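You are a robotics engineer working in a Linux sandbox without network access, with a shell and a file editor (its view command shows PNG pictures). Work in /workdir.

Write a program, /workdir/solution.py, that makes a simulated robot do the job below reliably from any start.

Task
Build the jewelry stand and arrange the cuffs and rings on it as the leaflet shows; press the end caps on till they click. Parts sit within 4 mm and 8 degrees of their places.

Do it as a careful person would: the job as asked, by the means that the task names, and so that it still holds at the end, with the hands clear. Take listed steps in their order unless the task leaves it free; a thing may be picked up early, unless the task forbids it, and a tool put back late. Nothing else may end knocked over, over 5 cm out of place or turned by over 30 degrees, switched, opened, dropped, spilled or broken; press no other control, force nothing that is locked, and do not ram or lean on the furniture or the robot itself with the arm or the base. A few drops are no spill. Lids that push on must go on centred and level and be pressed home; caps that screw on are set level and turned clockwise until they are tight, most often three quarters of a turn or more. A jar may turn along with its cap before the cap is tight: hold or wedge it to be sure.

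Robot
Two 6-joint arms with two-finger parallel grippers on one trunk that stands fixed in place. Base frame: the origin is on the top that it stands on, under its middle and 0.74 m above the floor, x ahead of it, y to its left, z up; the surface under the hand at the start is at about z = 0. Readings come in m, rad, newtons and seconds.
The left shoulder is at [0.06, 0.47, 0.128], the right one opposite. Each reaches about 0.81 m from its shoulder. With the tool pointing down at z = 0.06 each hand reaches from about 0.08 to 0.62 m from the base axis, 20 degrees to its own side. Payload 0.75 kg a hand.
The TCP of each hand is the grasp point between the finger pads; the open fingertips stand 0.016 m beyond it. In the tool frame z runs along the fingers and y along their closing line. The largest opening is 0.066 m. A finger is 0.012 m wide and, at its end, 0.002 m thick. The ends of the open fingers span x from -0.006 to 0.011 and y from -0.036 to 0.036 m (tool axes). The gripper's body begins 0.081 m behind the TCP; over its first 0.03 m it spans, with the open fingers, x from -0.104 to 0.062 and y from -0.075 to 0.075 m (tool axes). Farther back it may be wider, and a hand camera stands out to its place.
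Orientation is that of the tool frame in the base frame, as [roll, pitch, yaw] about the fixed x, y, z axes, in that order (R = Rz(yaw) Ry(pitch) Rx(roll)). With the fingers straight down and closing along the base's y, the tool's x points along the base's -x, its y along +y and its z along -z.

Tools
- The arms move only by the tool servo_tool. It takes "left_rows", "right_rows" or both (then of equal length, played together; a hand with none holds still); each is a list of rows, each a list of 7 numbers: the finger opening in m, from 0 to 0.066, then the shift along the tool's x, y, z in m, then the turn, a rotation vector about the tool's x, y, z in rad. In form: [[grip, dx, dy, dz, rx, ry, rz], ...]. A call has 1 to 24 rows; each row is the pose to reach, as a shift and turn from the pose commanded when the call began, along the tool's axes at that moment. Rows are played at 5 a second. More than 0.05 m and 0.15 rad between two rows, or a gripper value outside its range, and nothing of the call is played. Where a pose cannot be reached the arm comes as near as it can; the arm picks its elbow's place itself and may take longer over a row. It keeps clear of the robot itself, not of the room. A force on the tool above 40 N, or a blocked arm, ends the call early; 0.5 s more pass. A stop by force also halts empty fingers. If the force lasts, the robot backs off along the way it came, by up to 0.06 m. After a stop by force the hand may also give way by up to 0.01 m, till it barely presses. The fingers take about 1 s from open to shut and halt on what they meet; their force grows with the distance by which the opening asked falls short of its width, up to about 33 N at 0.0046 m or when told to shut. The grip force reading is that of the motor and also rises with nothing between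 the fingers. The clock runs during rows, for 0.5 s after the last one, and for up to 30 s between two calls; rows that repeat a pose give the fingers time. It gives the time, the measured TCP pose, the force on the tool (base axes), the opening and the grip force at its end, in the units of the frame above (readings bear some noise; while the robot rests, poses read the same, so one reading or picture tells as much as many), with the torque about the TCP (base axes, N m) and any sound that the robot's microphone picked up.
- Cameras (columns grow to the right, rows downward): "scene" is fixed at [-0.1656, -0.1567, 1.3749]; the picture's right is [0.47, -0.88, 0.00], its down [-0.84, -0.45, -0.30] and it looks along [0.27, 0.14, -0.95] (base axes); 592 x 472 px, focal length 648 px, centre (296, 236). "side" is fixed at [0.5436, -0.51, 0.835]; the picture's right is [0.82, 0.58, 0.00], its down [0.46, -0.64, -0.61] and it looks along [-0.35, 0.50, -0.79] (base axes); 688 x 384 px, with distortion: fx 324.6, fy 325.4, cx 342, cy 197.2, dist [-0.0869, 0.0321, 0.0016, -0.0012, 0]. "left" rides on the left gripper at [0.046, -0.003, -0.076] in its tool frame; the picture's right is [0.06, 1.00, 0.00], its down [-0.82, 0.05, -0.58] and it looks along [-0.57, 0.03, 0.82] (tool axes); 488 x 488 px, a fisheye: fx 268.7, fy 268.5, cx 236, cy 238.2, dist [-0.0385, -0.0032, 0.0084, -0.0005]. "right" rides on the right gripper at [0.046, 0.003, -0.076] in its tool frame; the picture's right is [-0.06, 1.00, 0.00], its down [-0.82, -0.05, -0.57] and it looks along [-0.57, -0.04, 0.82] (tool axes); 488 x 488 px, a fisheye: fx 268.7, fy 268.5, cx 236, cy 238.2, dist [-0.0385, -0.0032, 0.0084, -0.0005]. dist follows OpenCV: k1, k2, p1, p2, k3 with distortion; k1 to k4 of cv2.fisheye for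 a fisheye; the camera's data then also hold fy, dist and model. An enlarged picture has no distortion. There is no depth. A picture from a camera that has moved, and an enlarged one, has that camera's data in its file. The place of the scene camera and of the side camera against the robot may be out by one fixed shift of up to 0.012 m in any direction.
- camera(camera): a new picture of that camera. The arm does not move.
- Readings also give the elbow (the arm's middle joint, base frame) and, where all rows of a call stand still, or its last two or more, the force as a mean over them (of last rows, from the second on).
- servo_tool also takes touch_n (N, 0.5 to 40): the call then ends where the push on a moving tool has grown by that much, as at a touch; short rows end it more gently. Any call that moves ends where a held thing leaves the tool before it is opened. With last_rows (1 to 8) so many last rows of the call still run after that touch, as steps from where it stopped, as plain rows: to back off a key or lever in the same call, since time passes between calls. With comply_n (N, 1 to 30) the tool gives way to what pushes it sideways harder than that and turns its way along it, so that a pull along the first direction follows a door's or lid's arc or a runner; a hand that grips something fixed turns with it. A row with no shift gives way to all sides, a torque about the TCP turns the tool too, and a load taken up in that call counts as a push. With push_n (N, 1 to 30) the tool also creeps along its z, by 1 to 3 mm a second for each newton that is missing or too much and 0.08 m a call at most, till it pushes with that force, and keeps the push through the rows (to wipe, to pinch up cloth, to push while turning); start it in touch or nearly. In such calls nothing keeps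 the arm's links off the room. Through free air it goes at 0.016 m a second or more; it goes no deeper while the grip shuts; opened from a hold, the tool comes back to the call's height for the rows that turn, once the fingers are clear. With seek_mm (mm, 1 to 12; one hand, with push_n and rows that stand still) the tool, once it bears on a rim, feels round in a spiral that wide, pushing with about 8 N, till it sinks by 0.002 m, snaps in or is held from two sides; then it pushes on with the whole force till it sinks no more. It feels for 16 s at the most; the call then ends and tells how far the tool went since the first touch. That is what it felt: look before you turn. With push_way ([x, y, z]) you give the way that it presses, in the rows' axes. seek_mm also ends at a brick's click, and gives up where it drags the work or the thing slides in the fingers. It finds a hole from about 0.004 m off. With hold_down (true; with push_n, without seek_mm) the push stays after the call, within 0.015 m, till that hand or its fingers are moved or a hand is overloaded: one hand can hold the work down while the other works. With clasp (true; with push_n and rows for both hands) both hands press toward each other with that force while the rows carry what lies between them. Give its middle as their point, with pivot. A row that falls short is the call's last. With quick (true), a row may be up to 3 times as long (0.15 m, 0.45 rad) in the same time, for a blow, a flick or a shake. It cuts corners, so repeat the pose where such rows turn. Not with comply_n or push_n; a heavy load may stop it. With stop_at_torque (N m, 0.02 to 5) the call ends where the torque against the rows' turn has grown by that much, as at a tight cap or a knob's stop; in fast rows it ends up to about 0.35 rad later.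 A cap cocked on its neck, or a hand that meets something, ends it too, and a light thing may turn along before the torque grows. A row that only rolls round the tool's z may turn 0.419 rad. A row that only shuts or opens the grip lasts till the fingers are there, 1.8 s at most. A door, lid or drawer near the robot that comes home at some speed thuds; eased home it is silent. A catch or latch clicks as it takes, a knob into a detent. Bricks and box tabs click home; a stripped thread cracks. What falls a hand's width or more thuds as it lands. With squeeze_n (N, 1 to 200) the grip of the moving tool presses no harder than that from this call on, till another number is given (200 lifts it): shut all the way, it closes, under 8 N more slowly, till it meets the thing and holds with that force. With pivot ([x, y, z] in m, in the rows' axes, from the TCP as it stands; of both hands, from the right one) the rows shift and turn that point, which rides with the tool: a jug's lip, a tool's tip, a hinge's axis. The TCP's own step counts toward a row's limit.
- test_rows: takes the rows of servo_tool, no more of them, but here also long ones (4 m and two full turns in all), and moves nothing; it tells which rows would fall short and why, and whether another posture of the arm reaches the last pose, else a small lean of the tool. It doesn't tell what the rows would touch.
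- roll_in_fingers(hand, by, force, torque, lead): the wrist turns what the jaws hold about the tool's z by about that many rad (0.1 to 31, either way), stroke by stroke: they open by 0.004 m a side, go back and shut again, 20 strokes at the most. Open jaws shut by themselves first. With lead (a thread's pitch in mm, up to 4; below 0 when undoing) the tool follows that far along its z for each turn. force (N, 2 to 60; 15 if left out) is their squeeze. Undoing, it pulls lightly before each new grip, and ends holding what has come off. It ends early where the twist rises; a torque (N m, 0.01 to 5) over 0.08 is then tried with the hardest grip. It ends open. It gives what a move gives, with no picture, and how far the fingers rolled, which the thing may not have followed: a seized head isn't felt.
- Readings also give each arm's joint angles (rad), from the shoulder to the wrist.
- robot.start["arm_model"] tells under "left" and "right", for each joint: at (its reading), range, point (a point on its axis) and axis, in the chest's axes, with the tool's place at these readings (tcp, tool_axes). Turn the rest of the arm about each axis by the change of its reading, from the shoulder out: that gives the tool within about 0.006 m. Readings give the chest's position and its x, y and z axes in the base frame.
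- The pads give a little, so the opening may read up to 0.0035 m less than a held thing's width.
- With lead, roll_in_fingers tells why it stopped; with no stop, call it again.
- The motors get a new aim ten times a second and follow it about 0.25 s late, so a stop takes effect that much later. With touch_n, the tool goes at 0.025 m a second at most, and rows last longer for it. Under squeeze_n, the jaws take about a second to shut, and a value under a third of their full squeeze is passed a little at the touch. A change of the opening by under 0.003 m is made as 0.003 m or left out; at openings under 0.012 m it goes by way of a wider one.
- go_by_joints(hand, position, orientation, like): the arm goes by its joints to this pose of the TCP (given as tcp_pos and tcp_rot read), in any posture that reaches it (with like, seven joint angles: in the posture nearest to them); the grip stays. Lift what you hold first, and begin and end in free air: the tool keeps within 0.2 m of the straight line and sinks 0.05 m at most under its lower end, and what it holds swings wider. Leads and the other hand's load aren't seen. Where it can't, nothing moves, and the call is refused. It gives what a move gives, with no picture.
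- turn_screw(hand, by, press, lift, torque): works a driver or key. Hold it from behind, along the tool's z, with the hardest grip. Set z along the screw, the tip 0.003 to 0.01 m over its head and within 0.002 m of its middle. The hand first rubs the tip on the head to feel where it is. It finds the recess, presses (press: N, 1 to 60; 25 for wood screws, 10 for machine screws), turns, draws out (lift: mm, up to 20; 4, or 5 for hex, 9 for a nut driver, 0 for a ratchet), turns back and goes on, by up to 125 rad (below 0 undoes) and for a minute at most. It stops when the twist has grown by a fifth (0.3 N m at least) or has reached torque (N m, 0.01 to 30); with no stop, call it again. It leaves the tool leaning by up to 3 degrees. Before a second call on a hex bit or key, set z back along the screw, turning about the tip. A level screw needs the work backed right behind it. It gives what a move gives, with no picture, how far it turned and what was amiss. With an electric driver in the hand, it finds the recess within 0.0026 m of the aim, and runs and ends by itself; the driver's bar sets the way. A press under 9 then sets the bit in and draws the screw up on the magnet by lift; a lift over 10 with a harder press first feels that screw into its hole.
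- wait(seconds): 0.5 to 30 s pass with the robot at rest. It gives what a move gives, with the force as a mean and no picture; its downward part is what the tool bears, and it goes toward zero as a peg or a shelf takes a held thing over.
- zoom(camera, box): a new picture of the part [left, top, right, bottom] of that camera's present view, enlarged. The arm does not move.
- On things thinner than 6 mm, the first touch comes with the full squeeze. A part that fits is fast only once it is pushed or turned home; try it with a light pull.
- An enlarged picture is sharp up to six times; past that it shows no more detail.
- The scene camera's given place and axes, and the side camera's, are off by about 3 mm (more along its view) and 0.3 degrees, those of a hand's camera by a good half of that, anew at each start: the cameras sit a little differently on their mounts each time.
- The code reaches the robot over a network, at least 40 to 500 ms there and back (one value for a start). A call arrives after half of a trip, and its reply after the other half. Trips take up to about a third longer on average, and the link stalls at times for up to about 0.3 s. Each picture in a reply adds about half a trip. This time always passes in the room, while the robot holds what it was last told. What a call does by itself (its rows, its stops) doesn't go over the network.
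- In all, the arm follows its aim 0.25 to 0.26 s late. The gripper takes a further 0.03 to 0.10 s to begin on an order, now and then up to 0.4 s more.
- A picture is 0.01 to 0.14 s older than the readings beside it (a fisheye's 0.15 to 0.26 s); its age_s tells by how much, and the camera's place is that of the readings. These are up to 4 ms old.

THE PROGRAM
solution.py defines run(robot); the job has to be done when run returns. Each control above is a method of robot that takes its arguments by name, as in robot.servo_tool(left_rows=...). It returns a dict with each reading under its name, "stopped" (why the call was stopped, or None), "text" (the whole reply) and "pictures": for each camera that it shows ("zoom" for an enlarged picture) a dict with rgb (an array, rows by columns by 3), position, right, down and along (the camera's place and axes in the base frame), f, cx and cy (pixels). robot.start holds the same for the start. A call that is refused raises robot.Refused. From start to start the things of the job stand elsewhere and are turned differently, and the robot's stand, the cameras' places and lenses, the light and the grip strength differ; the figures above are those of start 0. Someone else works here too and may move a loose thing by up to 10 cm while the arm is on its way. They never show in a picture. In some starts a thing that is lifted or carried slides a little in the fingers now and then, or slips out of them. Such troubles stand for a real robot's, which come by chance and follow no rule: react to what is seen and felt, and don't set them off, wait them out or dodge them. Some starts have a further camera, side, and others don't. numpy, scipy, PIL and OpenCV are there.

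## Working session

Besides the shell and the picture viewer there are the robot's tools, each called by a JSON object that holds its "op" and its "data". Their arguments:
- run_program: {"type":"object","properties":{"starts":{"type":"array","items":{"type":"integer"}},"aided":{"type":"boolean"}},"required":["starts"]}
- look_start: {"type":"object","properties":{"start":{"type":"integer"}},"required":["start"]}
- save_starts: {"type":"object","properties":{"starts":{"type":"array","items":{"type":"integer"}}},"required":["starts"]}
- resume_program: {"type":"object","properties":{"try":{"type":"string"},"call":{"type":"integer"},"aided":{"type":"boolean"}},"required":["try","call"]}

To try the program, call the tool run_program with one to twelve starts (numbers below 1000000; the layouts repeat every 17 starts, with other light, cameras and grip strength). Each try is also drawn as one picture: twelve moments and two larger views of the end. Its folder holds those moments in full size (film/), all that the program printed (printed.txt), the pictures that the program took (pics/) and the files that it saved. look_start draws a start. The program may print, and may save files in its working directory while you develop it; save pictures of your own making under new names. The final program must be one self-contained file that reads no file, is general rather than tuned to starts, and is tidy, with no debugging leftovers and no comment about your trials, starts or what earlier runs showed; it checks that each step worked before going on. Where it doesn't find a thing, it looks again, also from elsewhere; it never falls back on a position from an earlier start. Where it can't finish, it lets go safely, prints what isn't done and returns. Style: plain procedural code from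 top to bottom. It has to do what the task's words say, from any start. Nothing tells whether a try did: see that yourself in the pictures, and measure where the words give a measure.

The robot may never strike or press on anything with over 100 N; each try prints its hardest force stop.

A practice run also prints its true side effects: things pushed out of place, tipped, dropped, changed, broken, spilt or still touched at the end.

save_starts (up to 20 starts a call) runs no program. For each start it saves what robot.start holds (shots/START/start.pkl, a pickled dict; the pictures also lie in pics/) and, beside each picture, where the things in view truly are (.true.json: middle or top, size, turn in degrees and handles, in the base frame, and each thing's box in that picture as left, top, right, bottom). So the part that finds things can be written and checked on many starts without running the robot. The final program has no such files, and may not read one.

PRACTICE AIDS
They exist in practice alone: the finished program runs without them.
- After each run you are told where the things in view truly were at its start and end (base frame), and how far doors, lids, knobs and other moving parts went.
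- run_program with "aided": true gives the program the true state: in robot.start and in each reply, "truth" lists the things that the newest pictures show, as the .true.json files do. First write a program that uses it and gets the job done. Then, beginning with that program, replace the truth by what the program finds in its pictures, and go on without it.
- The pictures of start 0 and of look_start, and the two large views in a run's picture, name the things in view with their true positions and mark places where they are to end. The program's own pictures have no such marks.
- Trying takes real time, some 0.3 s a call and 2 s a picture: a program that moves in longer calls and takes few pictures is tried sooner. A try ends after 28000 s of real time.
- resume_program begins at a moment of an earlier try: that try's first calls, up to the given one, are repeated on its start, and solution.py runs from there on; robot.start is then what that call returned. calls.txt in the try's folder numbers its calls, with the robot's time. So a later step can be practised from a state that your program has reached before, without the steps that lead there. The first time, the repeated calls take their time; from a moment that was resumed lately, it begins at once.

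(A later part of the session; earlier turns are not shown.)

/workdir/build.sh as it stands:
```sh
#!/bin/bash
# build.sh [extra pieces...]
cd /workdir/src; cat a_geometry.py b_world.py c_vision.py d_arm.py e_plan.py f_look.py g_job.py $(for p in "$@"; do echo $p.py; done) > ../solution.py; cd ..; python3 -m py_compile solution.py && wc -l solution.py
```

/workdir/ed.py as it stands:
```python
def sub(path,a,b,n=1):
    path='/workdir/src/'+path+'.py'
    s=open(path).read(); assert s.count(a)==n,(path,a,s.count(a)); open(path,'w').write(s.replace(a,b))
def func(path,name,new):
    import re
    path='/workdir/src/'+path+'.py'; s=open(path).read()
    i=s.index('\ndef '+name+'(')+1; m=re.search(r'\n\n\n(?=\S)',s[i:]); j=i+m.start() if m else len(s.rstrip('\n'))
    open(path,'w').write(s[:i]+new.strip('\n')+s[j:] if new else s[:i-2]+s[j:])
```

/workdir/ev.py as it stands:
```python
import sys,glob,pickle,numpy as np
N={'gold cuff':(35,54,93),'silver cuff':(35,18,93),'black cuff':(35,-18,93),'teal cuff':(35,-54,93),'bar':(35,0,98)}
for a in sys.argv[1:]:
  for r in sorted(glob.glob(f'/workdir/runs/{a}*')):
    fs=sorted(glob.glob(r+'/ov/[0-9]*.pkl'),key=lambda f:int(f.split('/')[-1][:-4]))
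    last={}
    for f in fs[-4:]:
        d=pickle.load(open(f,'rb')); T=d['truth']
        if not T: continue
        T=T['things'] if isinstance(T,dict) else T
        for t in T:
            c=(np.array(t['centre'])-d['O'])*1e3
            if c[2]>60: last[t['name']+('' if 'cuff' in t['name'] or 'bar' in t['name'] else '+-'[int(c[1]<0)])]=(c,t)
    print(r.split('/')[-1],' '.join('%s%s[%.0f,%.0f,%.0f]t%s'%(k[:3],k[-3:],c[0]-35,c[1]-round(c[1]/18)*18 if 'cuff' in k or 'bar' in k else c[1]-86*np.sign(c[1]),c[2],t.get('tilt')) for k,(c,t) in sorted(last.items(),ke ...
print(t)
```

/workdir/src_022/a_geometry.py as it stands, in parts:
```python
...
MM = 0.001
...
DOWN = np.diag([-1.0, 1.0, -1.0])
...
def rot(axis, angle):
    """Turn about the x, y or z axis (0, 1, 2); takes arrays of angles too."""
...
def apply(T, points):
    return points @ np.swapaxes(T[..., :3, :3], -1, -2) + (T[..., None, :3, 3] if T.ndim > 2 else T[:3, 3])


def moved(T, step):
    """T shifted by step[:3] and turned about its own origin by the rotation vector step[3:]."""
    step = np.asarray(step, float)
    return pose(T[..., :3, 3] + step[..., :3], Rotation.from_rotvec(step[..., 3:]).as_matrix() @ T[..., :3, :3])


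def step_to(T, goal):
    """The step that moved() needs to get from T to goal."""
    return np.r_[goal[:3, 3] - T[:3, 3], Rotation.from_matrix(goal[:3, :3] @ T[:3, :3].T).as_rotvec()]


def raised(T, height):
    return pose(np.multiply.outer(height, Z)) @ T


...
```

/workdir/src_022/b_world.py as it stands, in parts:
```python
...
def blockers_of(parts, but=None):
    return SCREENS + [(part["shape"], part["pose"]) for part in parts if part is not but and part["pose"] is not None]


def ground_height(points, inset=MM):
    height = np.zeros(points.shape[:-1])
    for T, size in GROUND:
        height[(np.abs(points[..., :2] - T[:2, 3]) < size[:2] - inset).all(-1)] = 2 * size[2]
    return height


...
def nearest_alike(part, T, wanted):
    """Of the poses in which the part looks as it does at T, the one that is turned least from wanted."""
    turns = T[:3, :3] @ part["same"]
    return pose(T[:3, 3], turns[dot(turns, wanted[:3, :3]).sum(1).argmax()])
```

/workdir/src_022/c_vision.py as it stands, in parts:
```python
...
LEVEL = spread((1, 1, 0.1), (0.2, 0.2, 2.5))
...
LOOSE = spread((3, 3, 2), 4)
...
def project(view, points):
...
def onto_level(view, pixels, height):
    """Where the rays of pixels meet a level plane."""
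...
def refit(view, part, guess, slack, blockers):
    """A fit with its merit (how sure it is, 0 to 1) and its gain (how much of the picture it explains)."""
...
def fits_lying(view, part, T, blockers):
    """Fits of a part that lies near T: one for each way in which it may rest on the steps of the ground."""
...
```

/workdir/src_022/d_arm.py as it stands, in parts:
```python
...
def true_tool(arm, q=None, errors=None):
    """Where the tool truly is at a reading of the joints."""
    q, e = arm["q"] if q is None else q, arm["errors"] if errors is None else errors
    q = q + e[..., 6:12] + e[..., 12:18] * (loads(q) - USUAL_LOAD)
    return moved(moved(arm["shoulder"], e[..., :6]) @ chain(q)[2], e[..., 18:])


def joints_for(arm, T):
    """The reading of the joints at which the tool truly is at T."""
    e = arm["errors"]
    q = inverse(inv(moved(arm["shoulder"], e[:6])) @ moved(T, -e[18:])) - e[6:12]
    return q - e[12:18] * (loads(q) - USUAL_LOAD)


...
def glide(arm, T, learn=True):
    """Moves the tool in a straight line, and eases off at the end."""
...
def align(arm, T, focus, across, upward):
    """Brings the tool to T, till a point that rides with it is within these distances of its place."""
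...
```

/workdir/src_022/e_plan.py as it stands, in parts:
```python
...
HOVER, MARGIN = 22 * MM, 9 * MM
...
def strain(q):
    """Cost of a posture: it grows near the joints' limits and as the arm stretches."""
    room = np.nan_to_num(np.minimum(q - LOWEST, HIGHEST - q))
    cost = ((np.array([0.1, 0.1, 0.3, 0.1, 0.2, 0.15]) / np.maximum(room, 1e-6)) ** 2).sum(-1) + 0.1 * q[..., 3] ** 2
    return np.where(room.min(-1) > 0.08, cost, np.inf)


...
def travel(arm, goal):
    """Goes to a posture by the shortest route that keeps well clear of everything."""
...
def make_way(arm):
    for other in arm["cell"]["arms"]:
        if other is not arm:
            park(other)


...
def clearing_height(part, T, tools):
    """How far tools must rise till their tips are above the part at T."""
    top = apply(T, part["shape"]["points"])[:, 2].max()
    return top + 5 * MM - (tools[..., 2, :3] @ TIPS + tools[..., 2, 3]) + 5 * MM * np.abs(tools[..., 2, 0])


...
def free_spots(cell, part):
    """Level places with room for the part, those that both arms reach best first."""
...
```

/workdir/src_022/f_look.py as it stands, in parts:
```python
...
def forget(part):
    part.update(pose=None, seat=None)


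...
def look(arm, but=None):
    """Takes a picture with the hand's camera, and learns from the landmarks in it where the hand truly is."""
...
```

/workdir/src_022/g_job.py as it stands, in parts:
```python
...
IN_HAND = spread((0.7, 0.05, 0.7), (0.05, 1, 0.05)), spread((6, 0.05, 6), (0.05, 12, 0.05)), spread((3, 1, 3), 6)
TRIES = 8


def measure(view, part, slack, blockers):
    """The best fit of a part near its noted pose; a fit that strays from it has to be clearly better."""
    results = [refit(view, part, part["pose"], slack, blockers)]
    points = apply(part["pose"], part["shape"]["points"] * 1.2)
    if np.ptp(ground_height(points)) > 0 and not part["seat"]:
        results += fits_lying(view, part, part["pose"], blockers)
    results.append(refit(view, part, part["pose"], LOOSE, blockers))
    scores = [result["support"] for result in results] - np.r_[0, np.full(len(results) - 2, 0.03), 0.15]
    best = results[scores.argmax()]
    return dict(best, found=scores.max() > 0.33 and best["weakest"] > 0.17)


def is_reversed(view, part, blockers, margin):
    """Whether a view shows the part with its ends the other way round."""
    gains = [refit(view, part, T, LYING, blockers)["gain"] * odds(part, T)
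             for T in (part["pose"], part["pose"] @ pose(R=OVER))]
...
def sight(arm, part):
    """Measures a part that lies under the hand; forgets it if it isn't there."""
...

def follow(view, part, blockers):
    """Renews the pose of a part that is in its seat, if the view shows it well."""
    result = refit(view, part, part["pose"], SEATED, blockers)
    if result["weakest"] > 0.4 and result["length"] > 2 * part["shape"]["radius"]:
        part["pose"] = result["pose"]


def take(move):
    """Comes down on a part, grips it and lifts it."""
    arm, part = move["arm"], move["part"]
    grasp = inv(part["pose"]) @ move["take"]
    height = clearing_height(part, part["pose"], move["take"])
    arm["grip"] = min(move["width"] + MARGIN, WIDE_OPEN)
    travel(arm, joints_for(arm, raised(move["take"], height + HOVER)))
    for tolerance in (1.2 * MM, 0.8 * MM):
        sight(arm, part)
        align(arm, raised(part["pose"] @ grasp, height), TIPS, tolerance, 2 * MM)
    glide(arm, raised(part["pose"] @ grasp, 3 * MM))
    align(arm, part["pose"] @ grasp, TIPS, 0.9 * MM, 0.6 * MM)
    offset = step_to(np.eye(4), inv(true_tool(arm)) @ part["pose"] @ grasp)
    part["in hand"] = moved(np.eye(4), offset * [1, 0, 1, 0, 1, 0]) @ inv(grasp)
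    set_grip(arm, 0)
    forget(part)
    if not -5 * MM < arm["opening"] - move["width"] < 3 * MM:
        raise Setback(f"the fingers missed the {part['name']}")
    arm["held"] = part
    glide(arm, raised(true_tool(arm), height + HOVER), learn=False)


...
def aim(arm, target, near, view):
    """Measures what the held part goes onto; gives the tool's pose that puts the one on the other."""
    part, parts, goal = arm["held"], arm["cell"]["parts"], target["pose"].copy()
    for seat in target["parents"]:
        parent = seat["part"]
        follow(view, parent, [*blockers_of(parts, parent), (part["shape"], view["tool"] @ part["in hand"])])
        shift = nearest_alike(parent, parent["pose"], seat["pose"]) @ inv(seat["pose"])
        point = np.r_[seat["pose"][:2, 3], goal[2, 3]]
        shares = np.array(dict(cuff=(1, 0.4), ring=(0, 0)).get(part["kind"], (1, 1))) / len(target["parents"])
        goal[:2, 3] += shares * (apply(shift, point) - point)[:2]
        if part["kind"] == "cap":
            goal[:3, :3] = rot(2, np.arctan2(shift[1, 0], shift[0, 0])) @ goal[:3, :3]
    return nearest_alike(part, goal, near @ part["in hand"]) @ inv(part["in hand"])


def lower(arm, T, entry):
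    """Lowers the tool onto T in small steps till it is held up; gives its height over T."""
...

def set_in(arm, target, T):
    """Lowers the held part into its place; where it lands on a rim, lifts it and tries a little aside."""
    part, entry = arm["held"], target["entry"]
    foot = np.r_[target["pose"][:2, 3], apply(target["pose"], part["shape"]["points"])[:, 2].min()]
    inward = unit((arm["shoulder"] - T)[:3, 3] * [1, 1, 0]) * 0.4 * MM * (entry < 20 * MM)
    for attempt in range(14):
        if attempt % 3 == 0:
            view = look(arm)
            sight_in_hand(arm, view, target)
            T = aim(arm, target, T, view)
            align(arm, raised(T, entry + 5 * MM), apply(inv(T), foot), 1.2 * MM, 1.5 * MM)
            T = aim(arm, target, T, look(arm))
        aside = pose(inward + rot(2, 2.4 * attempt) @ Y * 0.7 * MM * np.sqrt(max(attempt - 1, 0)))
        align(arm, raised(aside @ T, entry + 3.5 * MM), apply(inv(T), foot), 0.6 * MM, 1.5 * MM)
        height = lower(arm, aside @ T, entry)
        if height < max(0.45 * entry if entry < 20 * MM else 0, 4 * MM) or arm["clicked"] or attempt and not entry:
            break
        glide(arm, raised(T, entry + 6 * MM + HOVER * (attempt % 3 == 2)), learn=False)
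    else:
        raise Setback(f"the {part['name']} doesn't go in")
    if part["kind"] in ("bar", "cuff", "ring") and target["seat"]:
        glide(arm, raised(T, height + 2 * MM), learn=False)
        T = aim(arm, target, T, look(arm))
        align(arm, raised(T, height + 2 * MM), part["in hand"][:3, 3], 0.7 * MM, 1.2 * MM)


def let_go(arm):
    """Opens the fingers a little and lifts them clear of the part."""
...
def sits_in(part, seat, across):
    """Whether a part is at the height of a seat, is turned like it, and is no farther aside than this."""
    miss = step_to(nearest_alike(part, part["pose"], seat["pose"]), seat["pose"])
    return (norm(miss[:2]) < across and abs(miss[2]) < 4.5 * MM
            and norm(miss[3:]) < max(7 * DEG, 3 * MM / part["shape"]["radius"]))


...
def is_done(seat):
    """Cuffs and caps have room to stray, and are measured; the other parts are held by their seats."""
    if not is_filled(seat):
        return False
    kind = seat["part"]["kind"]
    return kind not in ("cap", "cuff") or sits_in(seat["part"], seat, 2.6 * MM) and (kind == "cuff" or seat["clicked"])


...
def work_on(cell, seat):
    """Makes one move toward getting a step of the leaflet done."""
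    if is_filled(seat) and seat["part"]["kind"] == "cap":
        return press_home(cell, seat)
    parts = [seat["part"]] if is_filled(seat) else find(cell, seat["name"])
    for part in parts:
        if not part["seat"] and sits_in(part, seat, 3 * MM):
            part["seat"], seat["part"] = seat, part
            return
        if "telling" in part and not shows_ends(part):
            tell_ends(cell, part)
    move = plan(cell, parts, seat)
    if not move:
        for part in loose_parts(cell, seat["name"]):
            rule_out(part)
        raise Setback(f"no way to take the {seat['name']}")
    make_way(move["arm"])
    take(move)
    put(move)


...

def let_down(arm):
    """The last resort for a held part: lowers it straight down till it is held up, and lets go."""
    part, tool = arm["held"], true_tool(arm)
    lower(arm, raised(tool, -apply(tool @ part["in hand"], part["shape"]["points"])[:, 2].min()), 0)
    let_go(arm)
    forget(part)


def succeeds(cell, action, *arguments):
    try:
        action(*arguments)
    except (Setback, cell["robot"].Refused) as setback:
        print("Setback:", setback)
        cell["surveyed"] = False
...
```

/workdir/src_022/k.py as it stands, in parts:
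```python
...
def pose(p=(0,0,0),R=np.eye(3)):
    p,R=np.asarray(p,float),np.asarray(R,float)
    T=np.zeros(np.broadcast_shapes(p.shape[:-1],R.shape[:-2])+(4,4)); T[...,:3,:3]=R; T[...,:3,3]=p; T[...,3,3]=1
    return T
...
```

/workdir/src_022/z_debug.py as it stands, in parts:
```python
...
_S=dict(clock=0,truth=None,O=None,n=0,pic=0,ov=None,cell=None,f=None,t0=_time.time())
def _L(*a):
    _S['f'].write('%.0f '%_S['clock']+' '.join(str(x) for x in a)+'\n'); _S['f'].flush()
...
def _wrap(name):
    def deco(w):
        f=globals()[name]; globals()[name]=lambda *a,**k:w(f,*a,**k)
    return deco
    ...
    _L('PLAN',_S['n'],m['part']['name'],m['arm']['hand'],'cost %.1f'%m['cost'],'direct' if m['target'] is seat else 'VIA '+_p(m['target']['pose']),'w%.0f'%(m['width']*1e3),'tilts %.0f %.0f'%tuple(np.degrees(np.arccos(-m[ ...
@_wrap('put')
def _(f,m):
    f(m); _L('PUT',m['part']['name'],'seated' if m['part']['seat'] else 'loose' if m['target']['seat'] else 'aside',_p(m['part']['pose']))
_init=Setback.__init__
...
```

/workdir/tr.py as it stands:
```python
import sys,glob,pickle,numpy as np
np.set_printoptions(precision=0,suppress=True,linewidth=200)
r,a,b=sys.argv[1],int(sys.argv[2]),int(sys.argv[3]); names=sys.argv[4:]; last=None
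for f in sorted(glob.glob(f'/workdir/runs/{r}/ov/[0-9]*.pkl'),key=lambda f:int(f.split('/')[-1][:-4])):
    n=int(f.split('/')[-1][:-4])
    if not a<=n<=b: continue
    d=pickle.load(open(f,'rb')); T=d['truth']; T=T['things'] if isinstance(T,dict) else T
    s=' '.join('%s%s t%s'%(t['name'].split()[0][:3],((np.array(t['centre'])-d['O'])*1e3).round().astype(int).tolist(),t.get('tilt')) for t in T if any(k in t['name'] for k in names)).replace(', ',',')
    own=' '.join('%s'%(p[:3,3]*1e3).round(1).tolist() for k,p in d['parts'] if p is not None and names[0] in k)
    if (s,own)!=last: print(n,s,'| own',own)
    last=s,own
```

```bash
cd /workdir && cat > e3.py <<'EOF'
from ed import *
func('g_job','measure','''
def measure(view, part, slack, blockers):
    """The best fit of a part near its noted pose; a fit that strays from it has to be clearly better."""
    T = part["pose"]
    results = [refit(view, part, T, slack, blockers)]
    if np.ptp(ground_height(apply(T, part["shape"]["points"] * 1.2))) > 0 and not part["seat"]:
        results += fits_lying(view, part, T, blockers)
    askew = refit(view, part, T, LOOSE, blockers)
    aside = moved(T, step_to(T, askew["pose"]) * [0, 0, 0, 0, 0, 1])
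    aside[:3, 3] = onto_level(view, project(view, askew["pose"][:3, 3]), T[2, 3])
    results += [refit(view, part, aside, slack, blockers), askew]
    scores = [result["support"] for result in results] - np.r_[0, np.full(len(results) - 3, 0.03), 0.06, 0.17]
    best = results[scores.argmax()]
    return dict(best, found=scores.max() > 0.33 and best["weakest"] > 0.17)
''')
func('g_job','follow','''
def follow(view, part, blockers):
    """Renews the pose of a part that stands level in its seat, if the view shows it well."""
    seated = nearest_alike(part, part["seat"]["pose"], part["pose"])
    result = refit(view, part, moved(seated, step_to(seated, part["pose"]) * [0.5, 0.5, 0, 0, 0, 0.5]), LEVEL, blockers)
    if result["weakest"] > 0.4 and result["length"] > 2 * part["shape"]["radius"]:
        part["pose"] = result["pose"]
''')
sub('g_job','"""Comes down on a part, grips it and lifts it."""','"""Comes down on a part and grips it."""')
sub('g_job','''    arm["held"] = part
    glide(arm, raised(true_tool(arm), height + HOVER), learn=False)
''','''    arm.update(held=part, clicked=False)
''')
sub('g_job','''    height = clearing_height(part, part["pose"], move["take"])
    arm["grip"] = min''','''    height = clearing_height(part, part["pose"], move["take"])
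    make_way(arm)
    arm["grip"] = min''')
sub('g_job','''        shares = np.array(dict(cuff=(1, 0.4), ring=(0, 0)).get(part["kind"], (1, 1))) / len(target["parents"])
        goal[:2, 3] += shares * (apply(shift, point) - point)[:2]
''','''        goal[:2, 3] += HEED[part["kind"]] * (apply(shift, point) - point)[:2]
''')
sub('g_job','TRIES = 8\n','''# By how much of its measured shift a part follows each of those that it goes onto (in x and y).
HEED = dict(bar=np.array([0.5, 0.5]), cap=np.array([0.6, 0.6]), cuff=np.array([0.5, 0.2]), ring=np.zeros(2))
TRIES = 8
''')
sub('g_job','''    if part["kind"] in ("bar", "cuff", "ring") and target["seat"]:
        glide(arm, raised(T, height + 2 * MM), learn=False)
        T = aim(arm, target, T, look(arm))
        align(arm, raised(T, height + 2 * MM), part["in hand"][:3, 3], 0.7 * MM, 1.2 * MM)
''','''    if part["kind"] in ("bar", "cuff", "ring") and target["seat"]:
        centre_on(arm, target, T, height + 2 * MM)
''')
sub('g_job','''def set_in(arm, target, T):''','''def centre_on(arm, target, T, height):
    """Lifts the held part just off what it rests on, and brings it right over its place."""
    glide(arm, raised(T, height), learn=False)
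    T = aim(arm, target, T, look(arm))
    align(arm, raised(T, height), arm["held"]["in hand"][:3, 3], 0.7 * MM, 1.2 * MM)


def set_in(arm, target, T):''')
func('g_job','put','''
def leave(arm, target):
    """Lets go of the held part at its target and checks how it sits."""
    part = arm["held"]
    if target["seat"]:
        part["seat"], target["part"] = target, part
        target["clicked"] = arm["clicked"] and part["kind"] == "cap"
    let_go(arm)
    if target["seat"] and target["clicked"]:
        return
    part["pose"][2, 3] = target["pose"][2, 3]
    view = sight(arm, part)
    if not sits_in(part, target, 6 * MM):
        part["seat"] = None
    for other in arm["cell"]["parts"]:
        if other["seat"] and other is not part:
            follow(view, other, blockers_of(arm["cell"]["parts"], other))


def put(move):
    """Carries the held part to its target, sets it in and leaves it there."""
    arm, target = move["arm"], move["target"]
    travel(arm, joints_for(arm, raised(move["put"], target["entry"] + 4 * MM + HOVER)))
    arm["clicked"] = False
    try:
        set_in(arm, target, move["put"])
    except Setback:
        if not arm["clicked"]:
            raise
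    leave(arm, target)


def carry(move):
    """Takes a part, lifts it and puts it at its target."""
    arm, part = move["arm"], move["part"]
    height = clearing_height(part, part["pose"], move["take"]) + HOVER
    take(move)
    glide(arm, raised(true_tool(arm), height), learn=False)
    put(move)


def straighten(move):
    """Takes a cuff that hangs on the bar and shifts it to its place, without lifting it off."""
    arm = move["arm"]
    take(move)
    centre_on(arm, move["target"], true_tool(arm), 2.5 * MM)
    leave(arm, move["target"])
''')
sub('g_job','''    arm.update(held=part, clicked=False)
''','''    arm["held"] = part
''')
sub('g_job','sits_in(seat["part"], seat, 2.6 * MM)','sits_in(seat["part"], seat, 3.3 * MM)')
sub('g_job','''    make_way(move["arm"])
    take(move)
    put(move)
''','''    on_bar = move["part"]["kind"] == "cuff" and move["target"] is seat and sits_in(move["part"], seat, 18 * MM)
    (straighten if on_bar else carry)(move)
''')
func('g_job','let_down','''
def let_down(arm):
    """The last resort for a held part: lowers it, over a free spot if it can, till it is held up, and lets go."""
    part = arm["held"]
    for spot in free_spots(arm["cell"], part):
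        q = joints_for(arm, pose(spot + 0.12 * Z, rot(2, np.arctan2(*(spot - arm["shoulder"][:3, 3])[1::-1])) @ DOWN))
        if np.isfinite(strain(q)) and succeeds(arm["cell"], travel, arm, q):
            break
    tool = true_tool(arm)
    lower(arm, raised(tool, -apply(tool @ part["in hand"], part["shape"]["points"])[:, 2].min()), 0)
    let_go(arm)
    forget(part)
''')
EOF
python3 e3.py && sed -i "s/@_wrap('put')/@_wrap('leave')/; s/^def _(f,m):$/def _(f,arm,t):/; s/    f(m); _L('PUT',m\['part'\]\['name'\],'seated' if m\['part'\]\['seat'\] else 'loose' if m\['target'\]\['seat'\] else 'aside',_p(m\['part'\]\['pose'\]))/    p=arm['held']; f(arm,t); _L('PUT',p['name'],'seated' if p['seat'] else 'loose' if t['seat'] else 'aside',_p(p['pose']))/" src/z_debug.py && grep -A2 "_wrap('leave')" src/z_debug.py && ./build.sh z_debug
```

```text
@_wrap('leave')
def _(f,arm,t):
    p=arm['held']; f(arm,t); _L('PUT',p['name'],'seated' if p['seat'] else 'loose' if t['seat'] else 'aside',_p(p['pose']))
1951 solution.py
```

```bash
cd /workdir && cat >> src/z_debug.py <<'EOF'
_TEST=''
@_wrap('aim')
def _(f,arm,target,near,view):
    T=f(arm,target,near,view)
    return pose((0,0.006,0))@T if 'shift' in _TEST and target.get('name')=='black cuff' and not _S.get('shifted') else T
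@_wrap('straighten')
def _(f,m):
    _S['shifted']=1; _L('STRAIGHTEN',_S['n']); f(m)
EOF
./build.sh z_debug && echo "_TEST='shift'" >> solution.py
```

```text
1959 solution.py
```

{"op": "run_program", "data": {"starts": [1030,1031,1033,1034], "aided": true}}

```text
start 1030: the program ran to its end; ended at 1545 s after 899 calls; force stops 0; side effects: none; picture: runs/024_start1030/film.png
truly, at the start (base frame, m): walnut upright middle [0.305, 0.368, 0.064], turned 8.0 degrees; walnut upright middle [0.253, 0.068, 0.064], turned -11.0 degrees; velvet bar middle [0.171, 0.249, 0.023], turned -122.0 degrees; gold cuff middle [0.411, -0.394, 0.028], turned -169.0 degrees; silver cuff middle [0.282, -0.247, 0.033], turned 172.0 degrees; black cuff middle [0.297, -0.353, 0.033], turned 95.0 degrees; teal cuff middle [0.202, -0.049, 0.033], turned -134.0 degrees; ring cone middle [0.45, -0.17, 0.047], turned -90.0 degrees; ring cone middle [0.45, -0.225, 0.047], turned -90.0 degrees; gold ring middle [0.455, -0.298, 0.014], turned -44.0 degrees; red ring middle [0.221, -0.24, 0.014], turned -70.0 degrees; silver ring middle [0.335, -0.194, 0.014], turned -68.0 degrees; green ring middle [0.196, 0.019, 0.014], turned 24.0 degrees; pink earring dish middle [0.179, -0.144, 0.021], turned -74.0 degrees; brass end cap middle [0.161, 0.082, 0.007], turned -152.0 degrees; brass end cap middle [0.397, 0.37, 0.016], turned 171.0 degrees
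truly, at the end (base frame, m): walnut upright middle [0.411, 0.096, 0.071], turned -90.0 degrees; walnut upright middle [0.41, -0.075, 0.071], turned -90.0 degrees; velvet bar middle [0.41, 0.01, 0.098], turned 90.0 degrees; gold cuff middle [0.41, 0.065, 0.092], turned 90.0 degrees; silver cuff middle [0.409, 0.03, 0.092], turned 90.0 degrees; black cuff middle [0.409, -0.009, 0.092], turned -90.0 degrees; teal cuff middle [0.408, -0.043, 0.093], turned -90.0 degrees; ring cone middle [0.333, -0.069, 0.049], turned -106.0 degrees; ring cone middle [0.333, -0.015, 0.049], turned -135.0 degrees; gold ring middle [0.334, -0.015, 0.034], turned -139.0 degrees; red ring middle [0.333, -0.015, 0.043], turned -85.0 degrees; silver ring middle [0.333, -0.07, 0.034], turned 54.0 degrees; green ring middle [0.332, -0.07, 0.043], turned 66.0 degrees; pink earring dish middle [0.34, 0.071, 0.029], turned 133.0 degrees; brass end cap middle [0.41, -0.075, 0.123], turned -90.0 degrees; brass end cap middle [0.411, 0.096, 0.123], turned 90.0 degrees
Setback: the velvet bar isn't where it was
Setback: the gold ring isn't where it was
Done: both caps clicked, and all parts are in their places.

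start 1031: the program ran to its end; ended at 1648 s after 969 calls; force stops 0; side effects: none; picture: runs/024_start1031/film.png
truly, at the start (base frame, m): walnut upright middle [0.369, 0.489, 0.013], turned 90.0 degrees; walnut upright middle [0.275, 0.266, 0.064], turned -174.0 degrees; velvet bar middle [0.281, 0.394, 0.025], turned -97.0 degrees; gold cuff middle [0.415, -0.342, 0.028], turned -150.0 degrees; silver cuff middle [0.198, -0.087, 0.033], turned 149.0 degrees; black cuff middle [0.38, -0.105, 0.033], turned -136.0 degrees; teal cuff middle [0.349, -0.216, 0.033], turned 8.0 degrees; ring cone middle [0.45, -0.12, 0.047], turned -90.0 degrees; ring cone middle [0.45, -0.175, 0.047], turned -90.0 degrees; gold ring middle [0.426, -0.279, 0.014], turned 60.0 degrees; red ring middle [0.173, -0.239, 0.011], turned 94.0 degrees; silver ring middle [0.252, -0.003, 0.014], turned 142.0 degrees; green ring middle [0.224, -0.182, 0.014], turned 115.0 degrees; pink earring dish middle [0.21, 0.111, 0.022], turned 42.0 degrees; brass end cap middle [0.174, 0.23, 0.013], turned -140.0 degrees; brass end cap middle [0.221, 0.323, 0.016], turned -112.0 degrees
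truly, at the end (base frame, m): walnut upright middle [0.41, 0.146, 0.071], turned 90.0 degrees; walnut upright middle [0.41, -0.026, 0.071], turned -90.0 degrees; velvet bar middle [0.41, 0.06, 0.098], turned 90.0 degrees; gold cuff middle [0.41, 0.115, 0.093], turned 90.0 degrees; silver cuff middle [0.411, 0.078, 0.093], turned 90.0 degrees; black cuff middle [0.411, 0.042, 0.093], turned -90.0 degrees; teal cuff middle [0.41, 0.006, 0.093], turned 90.0 degrees; ring cone middle [0.333, -0.02, 0.049], turned -106.0 degrees; ring cone middle [0.332, 0.036, 0.049], turned -135.0 degrees; gold ring middle [0.332, 0.035, 0.034], turned -74.0 degrees; red ring middle [0.331, 0.035, 0.043], turned 55.0 degrees; silver ring middle [0.333, -0.019, 0.034], turned 111.0 degrees; green ring middle [0.333, -0.019, 0.043], turned -154.0 degrees; pink earring dish middle [0.34, 0.119, 0.029], turned 175.0 degrees; brass end cap middle [0.41, -0.026, 0.123], turned -90.0 degrees; brass end cap middle [0.41, 0.146, 0.123], turned -90.0 degrees
Done: both caps clicked, and all parts are in their places.

start 1033: the program ran to its end; ended at 1397 s after 901 calls; force stops 0; side effects: none; picture: runs/024_start1033/film.png
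truly, at the start (base frame, m): walnut upright middle [0.204, 0.262, 0.064], turned -75.0 degrees; walnut upright middle [0.284, 0.398, 0.064], turned 87.0 degrees; velvet bar middle [0.36, 0.305, 0.025], turned -90.0 degrees; gold cuff middle [0.385, -0.151, 0.033], turned -73.0 degrees; silver cuff middle [0.235, 0.187, 0.033], turned 36.0 degrees; black cuff middle [0.273, -0.083, 0.033], turned -179.0 degrees; teal cuff middle [0.192, -0.152, 0.028], turned -94.0 degrees; ring cone middle [0.45, -0.12, 0.047], turned -90.0 degrees; ring cone middle [0.45, -0.175, 0.047], turned -90.0 degrees; gold ring middle [0.187, -0.28, 0.014], turned 42.0 degrees; red ring middle [0.301, -0.32, 0.014], turned -32.0 degrees; silver ring middle [0.434, -0.316, 0.014], turned 121.0 degrees; green ring middle [0.474, -0.211, 0.014], turned -97.0 degrees; pink earring dish middle [0.174, 0.057, 0.019], turned -152.0 degrees; brass end cap middle [0.163, 0.189, 0.012], turned -81.0 degrees; brass end cap middle [0.228, 0.404, 0.016], turned -54.0 degrees
truly, at the end (base frame, m): walnut upright middle [0.41, 0.146, 0.071], turned -90.0 degrees; walnut upright middle [0.41, -0.025, 0.071], turned -90.0 degrees; velvet bar middle [0.409, 0.06, 0.098], turned -90.0 degrees; gold cuff middle [0.41, 0.115, 0.093], turned -90.0 degrees; silver cuff middle [0.41, 0.079, 0.093], turned -90.0 degrees; black cuff middle [0.411, 0.041, 0.093], turned -90.0 degrees; teal cuff middle [0.411, 0.006, 0.093], turned 90.0 degrees; ring cone middle [0.333, -0.02, 0.049], turned -107.0 degrees; ring cone middle [0.333, 0.035, 0.049], turned -134.0 degrees; gold ring middle [0.333, 0.034, 0.034], turned 177.0 degrees; red ring middle [0.333, 0.035, 0.043], turned 132.0 degrees; silver ring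 middle [0.333, -0.021, 0.034], turned -117.0 degrees; green ring middle [0.333, -0.02, 0.043], turned 99.0 degrees; pink earring dish middle [0.34, 0.119, 0.029], turned -3.0 degrees; brass end cap middle [0.41, 0.146, 0.123], turned -89.0 degrees; brass end cap middle [0.41, -0.025, 0.123], turned 90.0 degrees
Setback: the left arm was stopped: stopped in row 5 (left hand): the held thing left the tool; the commanded pose is now the measured one
Setback: the right arm was stopped: stopped in row 6 (right hand): the held thing left the tool; the commanded pose is now the measured one
Done: both caps clicked, and all parts are in their places.

start 1034: the program ran to its end; ended at 1598 s after 884 calls; force stops 0; side effects: none; picture: runs/024_start1034/film.png
truly, at the start (base frame, m): walnut upright middle [0.188, 0.187, 0.064], turned 0.0 degrees; walnut upright middle [0.232, 0.361, 0.064], turned -106.0 degrees; velvet bar middle [0.36, 0.255, 0.025], turned -90.0 degrees; gold cuff middle [0.414, -0.371, 0.028], turned -159.0 degrees; silver cuff middle [0.157, -0.206, 0.024], turned 95.0 degrees; black cuff middle [0.213, -0.357, 0.033], turned -71.0 degrees; teal cuff middle [0.278, -0.251, 0.033], turned 89.0 degrees; ring cone middle [0.45, -0.17, 0.047], turned -90.0 degrees; ring cone middle [0.45, -0.225, 0.047], turned -90.0 degrees; gold ring middle [0.221, 0.113, 0.014], turned 22.0 degrees; red ring middle [0.385, -0.237, 0.014], turned -177.0 degrees; silver ring middle [0.177, -0.115, 0.01], turned 72.0 degrees; green ring middle [0.292, -0.217, 0.014], turned -101.0 degrees; pink earring dish middle [0.196, -0.035, 0.022], turned 102.0 degrees; brass end cap middle [0.188, 0.288, 0.016], turned -67.0 degrees; brass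 end cap middle [0.404, 0.359, 0.016], turned -168.0 degrees
truly, at the end (base frame, m): walnut upright middle [0.41, -0.075, 0.071], turned -90.0 degrees; walnut upright middle [0.41, 0.096, 0.071], turned 90.0 degrees; velvet bar middle [0.41, 0.012, 0.098], turned -90.0 degrees; gold cuff middle [0.412, 0.066, 0.093], turned -90.0 degrees; silver cuff middle [0.412, 0.028, 0.093], turned -90.0 degrees; black cuff middle [0.41, -0.008, 0.093], turned 90.0 degrees; teal cuff middle [0.411, -0.044, 0.093], turned -90.0 degrees; ring cone middle [0.333, -0.07, 0.049], turned -109.0 degrees; ring cone middle [0.333, -0.015, 0.049], turned -137.0 degrees; gold ring middle [0.333, -0.014, 0.034], turned 151.0 degrees; red ring middle [0.332, -0.014, 0.043], turned -133.0 degrees; silver ring middle [0.333, -0.071, 0.034], turned -62.0 degrees; green ring middle [0.333, -0.07, 0.043], turned 51.0 degrees; pink earring dish middle [0.34, 0.069, 0.029], turned 148.0 degrees; brass end cap middle [0.41, -0.075, 0.123], turned 90.0 degrees; brass end cap middle [0.41, 0.096, 0.123], turned -90.0 degrees
Setback: the gold ring isn't where it was
Done: both caps clicked, and all parts are in their places.
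```

```bash
cd /workdir; python3 st.py 024 | cut -c1-900; python3 ev.py 024 | head -4; awk '/STRAIGHTEN/{p=1} p{print} p&&/PUT/{exit}' runs/024_start1030/log.txt | sed -E 's/ +/ /g; s/\[ /[/g' | cut -c1-130 | grep -vE "sag" | head -30
```

```text
024_start1030 uprR@64:-0 uprL@109:11,11,-1 barL@159: 
   SETBACK 163 the velvet bar isn't where it was
   s180 barL@180:-0 LOST@184 LOST@187 capR@222:1 press@260:1,PT18 capL@289:0 press@326:1,PT18 cufR*@358:0 cufL@385:2 cufR@431:2 cufR@472:1,LOOSE cufR@520: cufR@543:1 conR@590:-0 conR@621:-0 rinR@653: 
   SETBACK 657 the gold ring isn't where it was
   s674 rinR@674:0 rinR@725:0 rinR@761:0 rinR@797:-0 disR@837:1 1545 END calls 899 cpu 118 real 1348
024_start1031 uprL@67:12,12,12,12,12,12,3 uprL@176:-1 barL@215:0 capL@254:-0 press@290:1,PT13 capL@321:1 press@359:1,PT15 cufR*@388:2 cufL@422:1 cufL@469:0 cufR@522:1 cufL@574: cufR@603:2 conR@662:13,-0 conR@708:-1 rinR@743:3 rinR@785:-0 rinR@825:0 LOST@829 LOST@833 rinR@871:2 disL@913:-1 LOST@919 LOST@922 1648 END calls 969 cpu 82 real 1382
024_start1033 uprL@66:-0 uprL@100:-1 barL@137:-0 capL@173:0,LOOSE LOST@177 LOST@180 capR@208:-1 press@243:2,PT13 capL@268: 
   REPLY 283 stopped in row 5 (left hand): the held thing left the tool; the commanded pose is now the measured one ['stopped in row 5 (left hand): the h
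   
   SETBACK 283 the left arm was stopped: stopped in row 5 (left hand): the held thing left the tool; the commanded pose is now the me
   s302 capL@302:1 press@334:1,PT21 cufL@363:2 cufL@399: cufL@421:-0 cufR@461:-1 cufR@505:44,1 conR@560:0 conR@596:-1 rinR@635:-0 rinR@678: 
   REPLY 695 stopped in row 6 (right hand): the held thing left the tool; the commanded pose is now the measured one ['stopped in row 6 (right hand): the
   
   SETBACK 695 the right arm was stopped: stopped in row 6 (right hand): the held thing left the tool; the commanded pose is now the 
   s714 rinR@714:-2 rinR@763:-0 LOST@770 rinR@804:-0 disL@846:-0 1397 END calls 901 cpu 96 real 1250
024_start1034 uprR@67:0 uprL@105:11,-1 barL@145:0 capL@183:1 press@219:0,PT16 capL@256:0 press@292:0,PT18 cufR@318:1 cufR@372:2 cufR@414:2,LOOSE cufR@458: cufR@484:1 conR@523:12,11,-1 conR@578:12,-1 rinL@629: 
   SETBACK 635 the gold ring isn't where it was
   s655 rinL@655:0 rinR@698:-2 rinR@749:-0 rinR@789:-1 LOST@795 disL@829:-0 1597 END calls 884 cpu 112 real 1361
024_start1030 braap+[1,0,123]t0 walht+[1,0,71]t0 braap-[-0,1,123]t0 walht-[-0,1,71]t0 goluff[-0,1,92]t20 blauff[-1,-1,92]t24 teauff[-2,1,93]t13 siluff[-1,2,92]t24 velbar[-0,0,98]t76
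024_start1031 braap+[-0,0,123]t0 walht+[-0,0,71]t0 braap-[-0,0,123]t0 walht-[-0,0,71]t0 goluff[-0,1,93]t0 blauff[1,0,93]t6 teauff[-0,0,93]t2 siluff[1,0,93]t3 velbar[-0,0,98]t45
024_start1033 braap+[-0,0,123]t0 walht+[-0,0,71]t0 braap-[-0,1,123]t0 walht-[-0,1,71]t0 goluff[-0,1,93]t3 blauff[1,-1,93]t3 teauff[1,0,93]t3 siluff[-0,1,93]t3 velbar[-1,0,98]t15
024_start1034 braap+[-0,0,123]t0 walht+[-0,0,71]t0 braap-[-0,1,123]t0 walht-[-0,1,71]t0 goluff[2,2,93]t1 blauff[-0,-0,93]t3 teauff[1,0,93]t3 siluff[2,0,93]t3 velbar[-0,2,98]t15
909 STRAIGHTEN 520
912 travel 521 r 4s q [49. 38. 50. 11. 79. 138.] miss [0.7 3.2 -6.6 1.8 -0.1 0.8] 
914 look 523 r sup 0.81 len 0.96 corr [0.6 0.1 0.2] [-0.2 0.2 -0.2] rest [0.3 0.9 -0. -4. 1.9 -0.9]
914 sight 523 black cuff 0.76/0.72 0.76/0.72 0.76/0.72 moved [0.1 -0. -0. -0.1 0. 0. ] [34.9 -11.7 88.4][0. -0. -91.] err[-0.1 0.4
917 look 526 r sup 0.79 len 0.96 corr [1.2 0.5 1.3] [-0.2 -0.1 -0.3] rest [0.5 0.9 -0.2 -4.4 1.1 -2. ]
917 sight 526 black cuff 0.75/0.71 0.76/0.72 0.75/0.71 moved [0. -0. 0. -0.1 -0. 0.1] [35. -11.7 88.5][0. -0. -90.] err[-0. 0.3 -0
923 grip 0.0 -> 54.2 31.1
924 glide 530 z97.0 miss [0.7 0.6 -0.1 2.9 -1.7 -6.5] F [0.9 -1.2 -0.7] err[0.6 0.8 -0.4] tilt 0/1
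926 look 532 r sup 0.71 len 0.81 corr [2.5 -1.2 -0.7] [0.5 0.2 0. ] rest [0.3 1. -0.3 -5.6 1.9 -0.8]
926 aim 0.83 goal [0.2 -0.2 0. ] err[0.1 0.6 -0.4] tilt 0/1
937 grip 64.2 -> 64.2 0.0
939 glide 541 z150.4 miss [-0.1 -0.7 0.7 -1.5 -2.1 -2.4] F [-2.4 -2.4 -1.6] 
941 look 543 r sup 0.81 len 0.93 corr [-0.3 -0.9 0.1] [0. -0.5 -1.1] rest [0.2 0.9 -0. -3.5 2.2 -0.6]
941 sight 543 black cuff 0.78/0.76 0.79/0.75 0.78/0.76 moved [1.1 0.4 -0.1 -0. 0. -0.2] [35.3 -18.5 88.4][-0. -0. -90.] err[-0.7 0
941 PUT black cuff seated [35.3 -18.5 88.4][-0. -0. -90.]
```

View /workdir/runs/024_start1030/film.png

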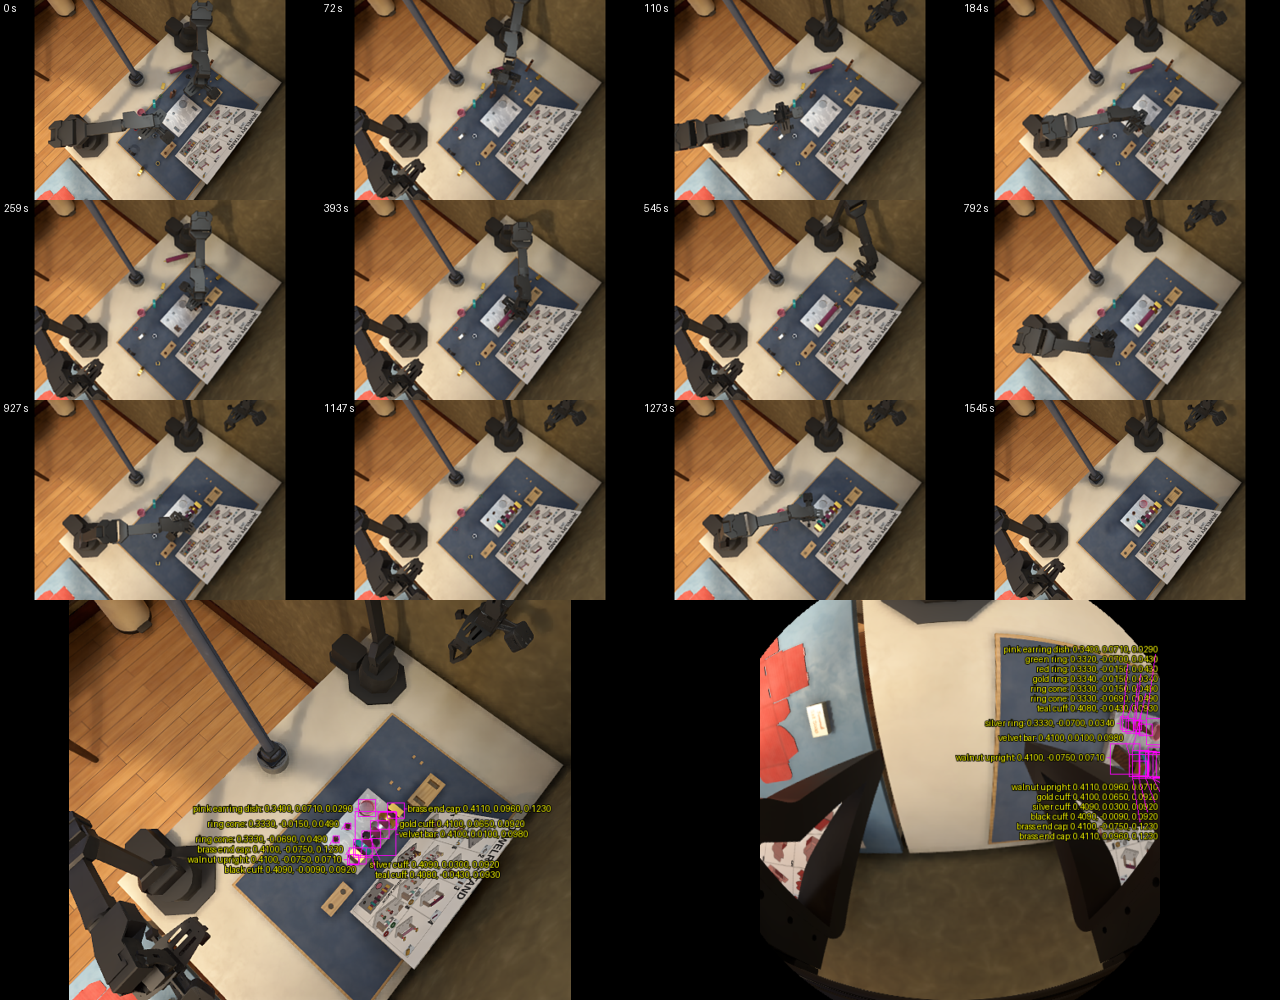

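```bash
cd /workdir && python3 tr.py 024_start1030 385 640 bar cuff | sed 's/| own.*//' | sed -E 's/[a-z]{3}\[-?[0-9]+,-?[0-9]+,[0-9]{1,2}\] t[0-9]+ ?/&/g' | awk '{k=$0; sub(/^[0-9]+ /,"",k); gsub(/\[[^]]*\]/,"",k); if(k!=l) print; l=k}' | cut -c1-150; awk '/PLAN 543/{p=1} p{print} p&&/PUT/&&c++{exit}' runs/024_start1030/log.txt | sed -E 's/ +/ /g; s/\[ /[/g; s/sag.*//' | awk '/inhand/{p=1} p' | cut -c1-150 | head -24
```

```text
385 vel[35,0,98] t45 gol[-248,-10,24] t0 sil[-93,-257,33] t0 bla[-78,-363,33] t0 tea[-173,-59,33] t0 
406 vel[35,0,98] t45 gol[35,54,164] t1 sil[-93,-257,33] t0 bla[-78,-363,33] t0 tea[-173,-59,33] t0 
431 vel[35,0,98] t45 gol[35,55,93] t4 sil[-93,-257,33] t0 bla[-78,-363,33] t0 tea[-173,-59,33] t0 
448 vel[35,0,98] t45 gol[35,55,93] t3 sil[35,20,161] t0 bla[-78,-363,33] t0 tea[-173,-59,33] t0 
452 vel[35,0,98] t45 gol[35,55,93] t3 sil[36,18,142] t1 bla[-78,-363,33] t0 tea[-173,-59,33] t0 
472 vel[35,0,98] t45 gol[35,55,93] t3 sil[36,20,93] t3 bla[-78,-363,33] t0 tea[-173,-59,33] t0 
491 vel[35,0,98] t45 gol[35,55,93] t3 sil[35,20,93] t2 bla[35,-18,163] t0 tea[-173,-59,33] t0 
532 vel[35,0,98] t45 gol[35,55,93] t3 sil[35,20,93] t2 bla[35,-12,96] t1 tea[-173,-59,33] t0 
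543 vel[35,0,98] t45 gol[35,55,93] t3 sil[35,20,93] t2 bla[36,-19,93] t2 tea[-173,-59,33] t0 
566 vel[35,0,98] t45 gol[35,55,93] t3 sil[35,20,93] t2 bla[36,-19,93] t2 tea[35,-55,141] t1 
582 vel[35,0,98] t54 gol[33,55,93] t1 sil[33,20,93] t2 bla[33,-19,93] t2 tea[33,-53,94] t1 
590 vel[35,0,98] t55 gol[33,55,93] t1 sil[33,20,93] t3 bla[33,-19,93] t3 tea[34,-53,93] t2 
607 vel[35,0,98] t55 gol[33,55,93] t0 sil[33,20,93] t3 bla[33,-19,93] t3 tea[34,-53,93] t1 
621 vel[35,0,98] t59 gol[33,55,93] t4 sil[33,20,93] t8 bla[33,-19,93] t7 tea[35,-53,93] t3 
975 inhand 561 0.66 0.66 0.65 slid [0.2 -0. -0.4 0. 0.6 -0. ] err[-0.2 -0.5 1.2] tilt 1/0
975 aim 0.78 goal [0.2 -0.2 0. ] err[-0.2 -0.5 1.2] tilt 1/0
977 glide 562 z146.4 miss [-2.3 0.2 0.2 0.2 0.8 9.8] F [-2.7 -3.4 -1.9] 
978 glide 563 z146.4 miss [1.7 0.9 2.5 5. -8.9 1.3] F [2.5 2.4 -0.4] 
980 glide 564 z146.4 miss [-0.4 -0.8 -1.2 -4.9 2.1 1.2] F [-1.9 -1.2 -1.3] 
981 look 566 r sup 0.69 len 0.84 corr [-1.4 -1.7 -0.6] [0. 0.3 -0.2] rest [0.1 -0.7 0. 1.9 3. 0.5]
981 aim 0.77 goal [0.2 -0.2 0. ] err[-0.2 -0.3 0.5] tilt 0/1
983 glide 567 z144.9 miss [0.7 0.1 0.7 3.2 -1.6 0.7] F [0.8 0.9 -0.7] 
984 glide 568 z144.9 miss [-0.7 -0.7 0.2 -1.7 2.4 1.5] F [-2.6 -2. -1.4] 
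986 glide 569 z144.9 miss [0.1 0.3 0.5 -0.8 0.5 1.3] F [-2.7 -2.5 -1.8] 
987 glide 570 z142.9 miss [1.1 1.4 -0.6 8.2 -6.4 -1.7] F [3. 2.3 0.9] 
988 glide 571 z140.4 miss [0.5 0.5 0.7 1.2 -3.4 -1.1] F [1.4 2. 0.6] err[-0.3 -0.7 0.2] tilt 0/1
990 glide 572 z137.9 miss [1. 1.2 1.7 6.2 -4.4 -1.6] F [3.3 3.5 1.1] err[0.3 -0.9 0.7] tilt 0/1
991 glide 573 z135.4 miss [0.7 0.7 0.3 5.1 -2.4 -3.6] F [2.4 3.1 0.3] err[-0. -0.5 0.8] tilt 0/1
993 glide 574 z123.4 miss [1.1 1.1 2.6 6.1 -6.4 -3.5] F [2.5 3.2 0.9] err[0.4 -1. 1.1] tilt 1/1
994 glide 575 z111.4 miss [1.3 1.1 3. 6.1 -4.6 -1.3] F [0.2 1.4 0.4] err[0.5 -1. 0.5] tilt 0/1
996 glide 576 z99.4 miss [1.2 0.8 3.3 8. -6.7 -3. ] F [1.1 1.4 0.3] err[0.4 -0.3 0.8] tilt 1/1
997 glide 577 z96.9 miss [0.6 0.4 1. 3. -2.7 -2.5] F [1.7 -0.1 -0.6] err[-0.2 -0.7 0.9] tilt 0/1
998 glide 578 z94.4 miss [1.4 1.1 3.4 6. -6.8 -0.4] F [2.5 2.7 2.7] err[0.7 -1. 0.9] tilt 1/1
1000 glide 579 z91.9 miss [2.9 1.2 5.9 12.9 -11.8 -2.6] F [2.4 2.8 5.1] err[0.2 -0.9 0.9] tilt 1/2
1000 lower 579 1.4 of 45 [38.3 -52.8 89.9][-1. -1. 90.] err[0.2 -0.9 0.9] tilt 1/2
1001 glide 580 z99.8 miss [-2.3 0.1 -1.7 -5.9 4.3 1. ] F [-2.1 -2.8 -2.6] err[-0. -1.1 1.2] tilt 0/0
1002 look 582 r sup 0.45 len 1.14 corr [-1.4 0.5 2.7] [-0.3 -0.1 -0.8] rest [0.2 -0.7 0.5 2.6 1.5 -2.2]
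1002 aim 0.46 goal [0.2 -0.2 0. ] err[0.2 -1. 1. ] tilt 0/1
```

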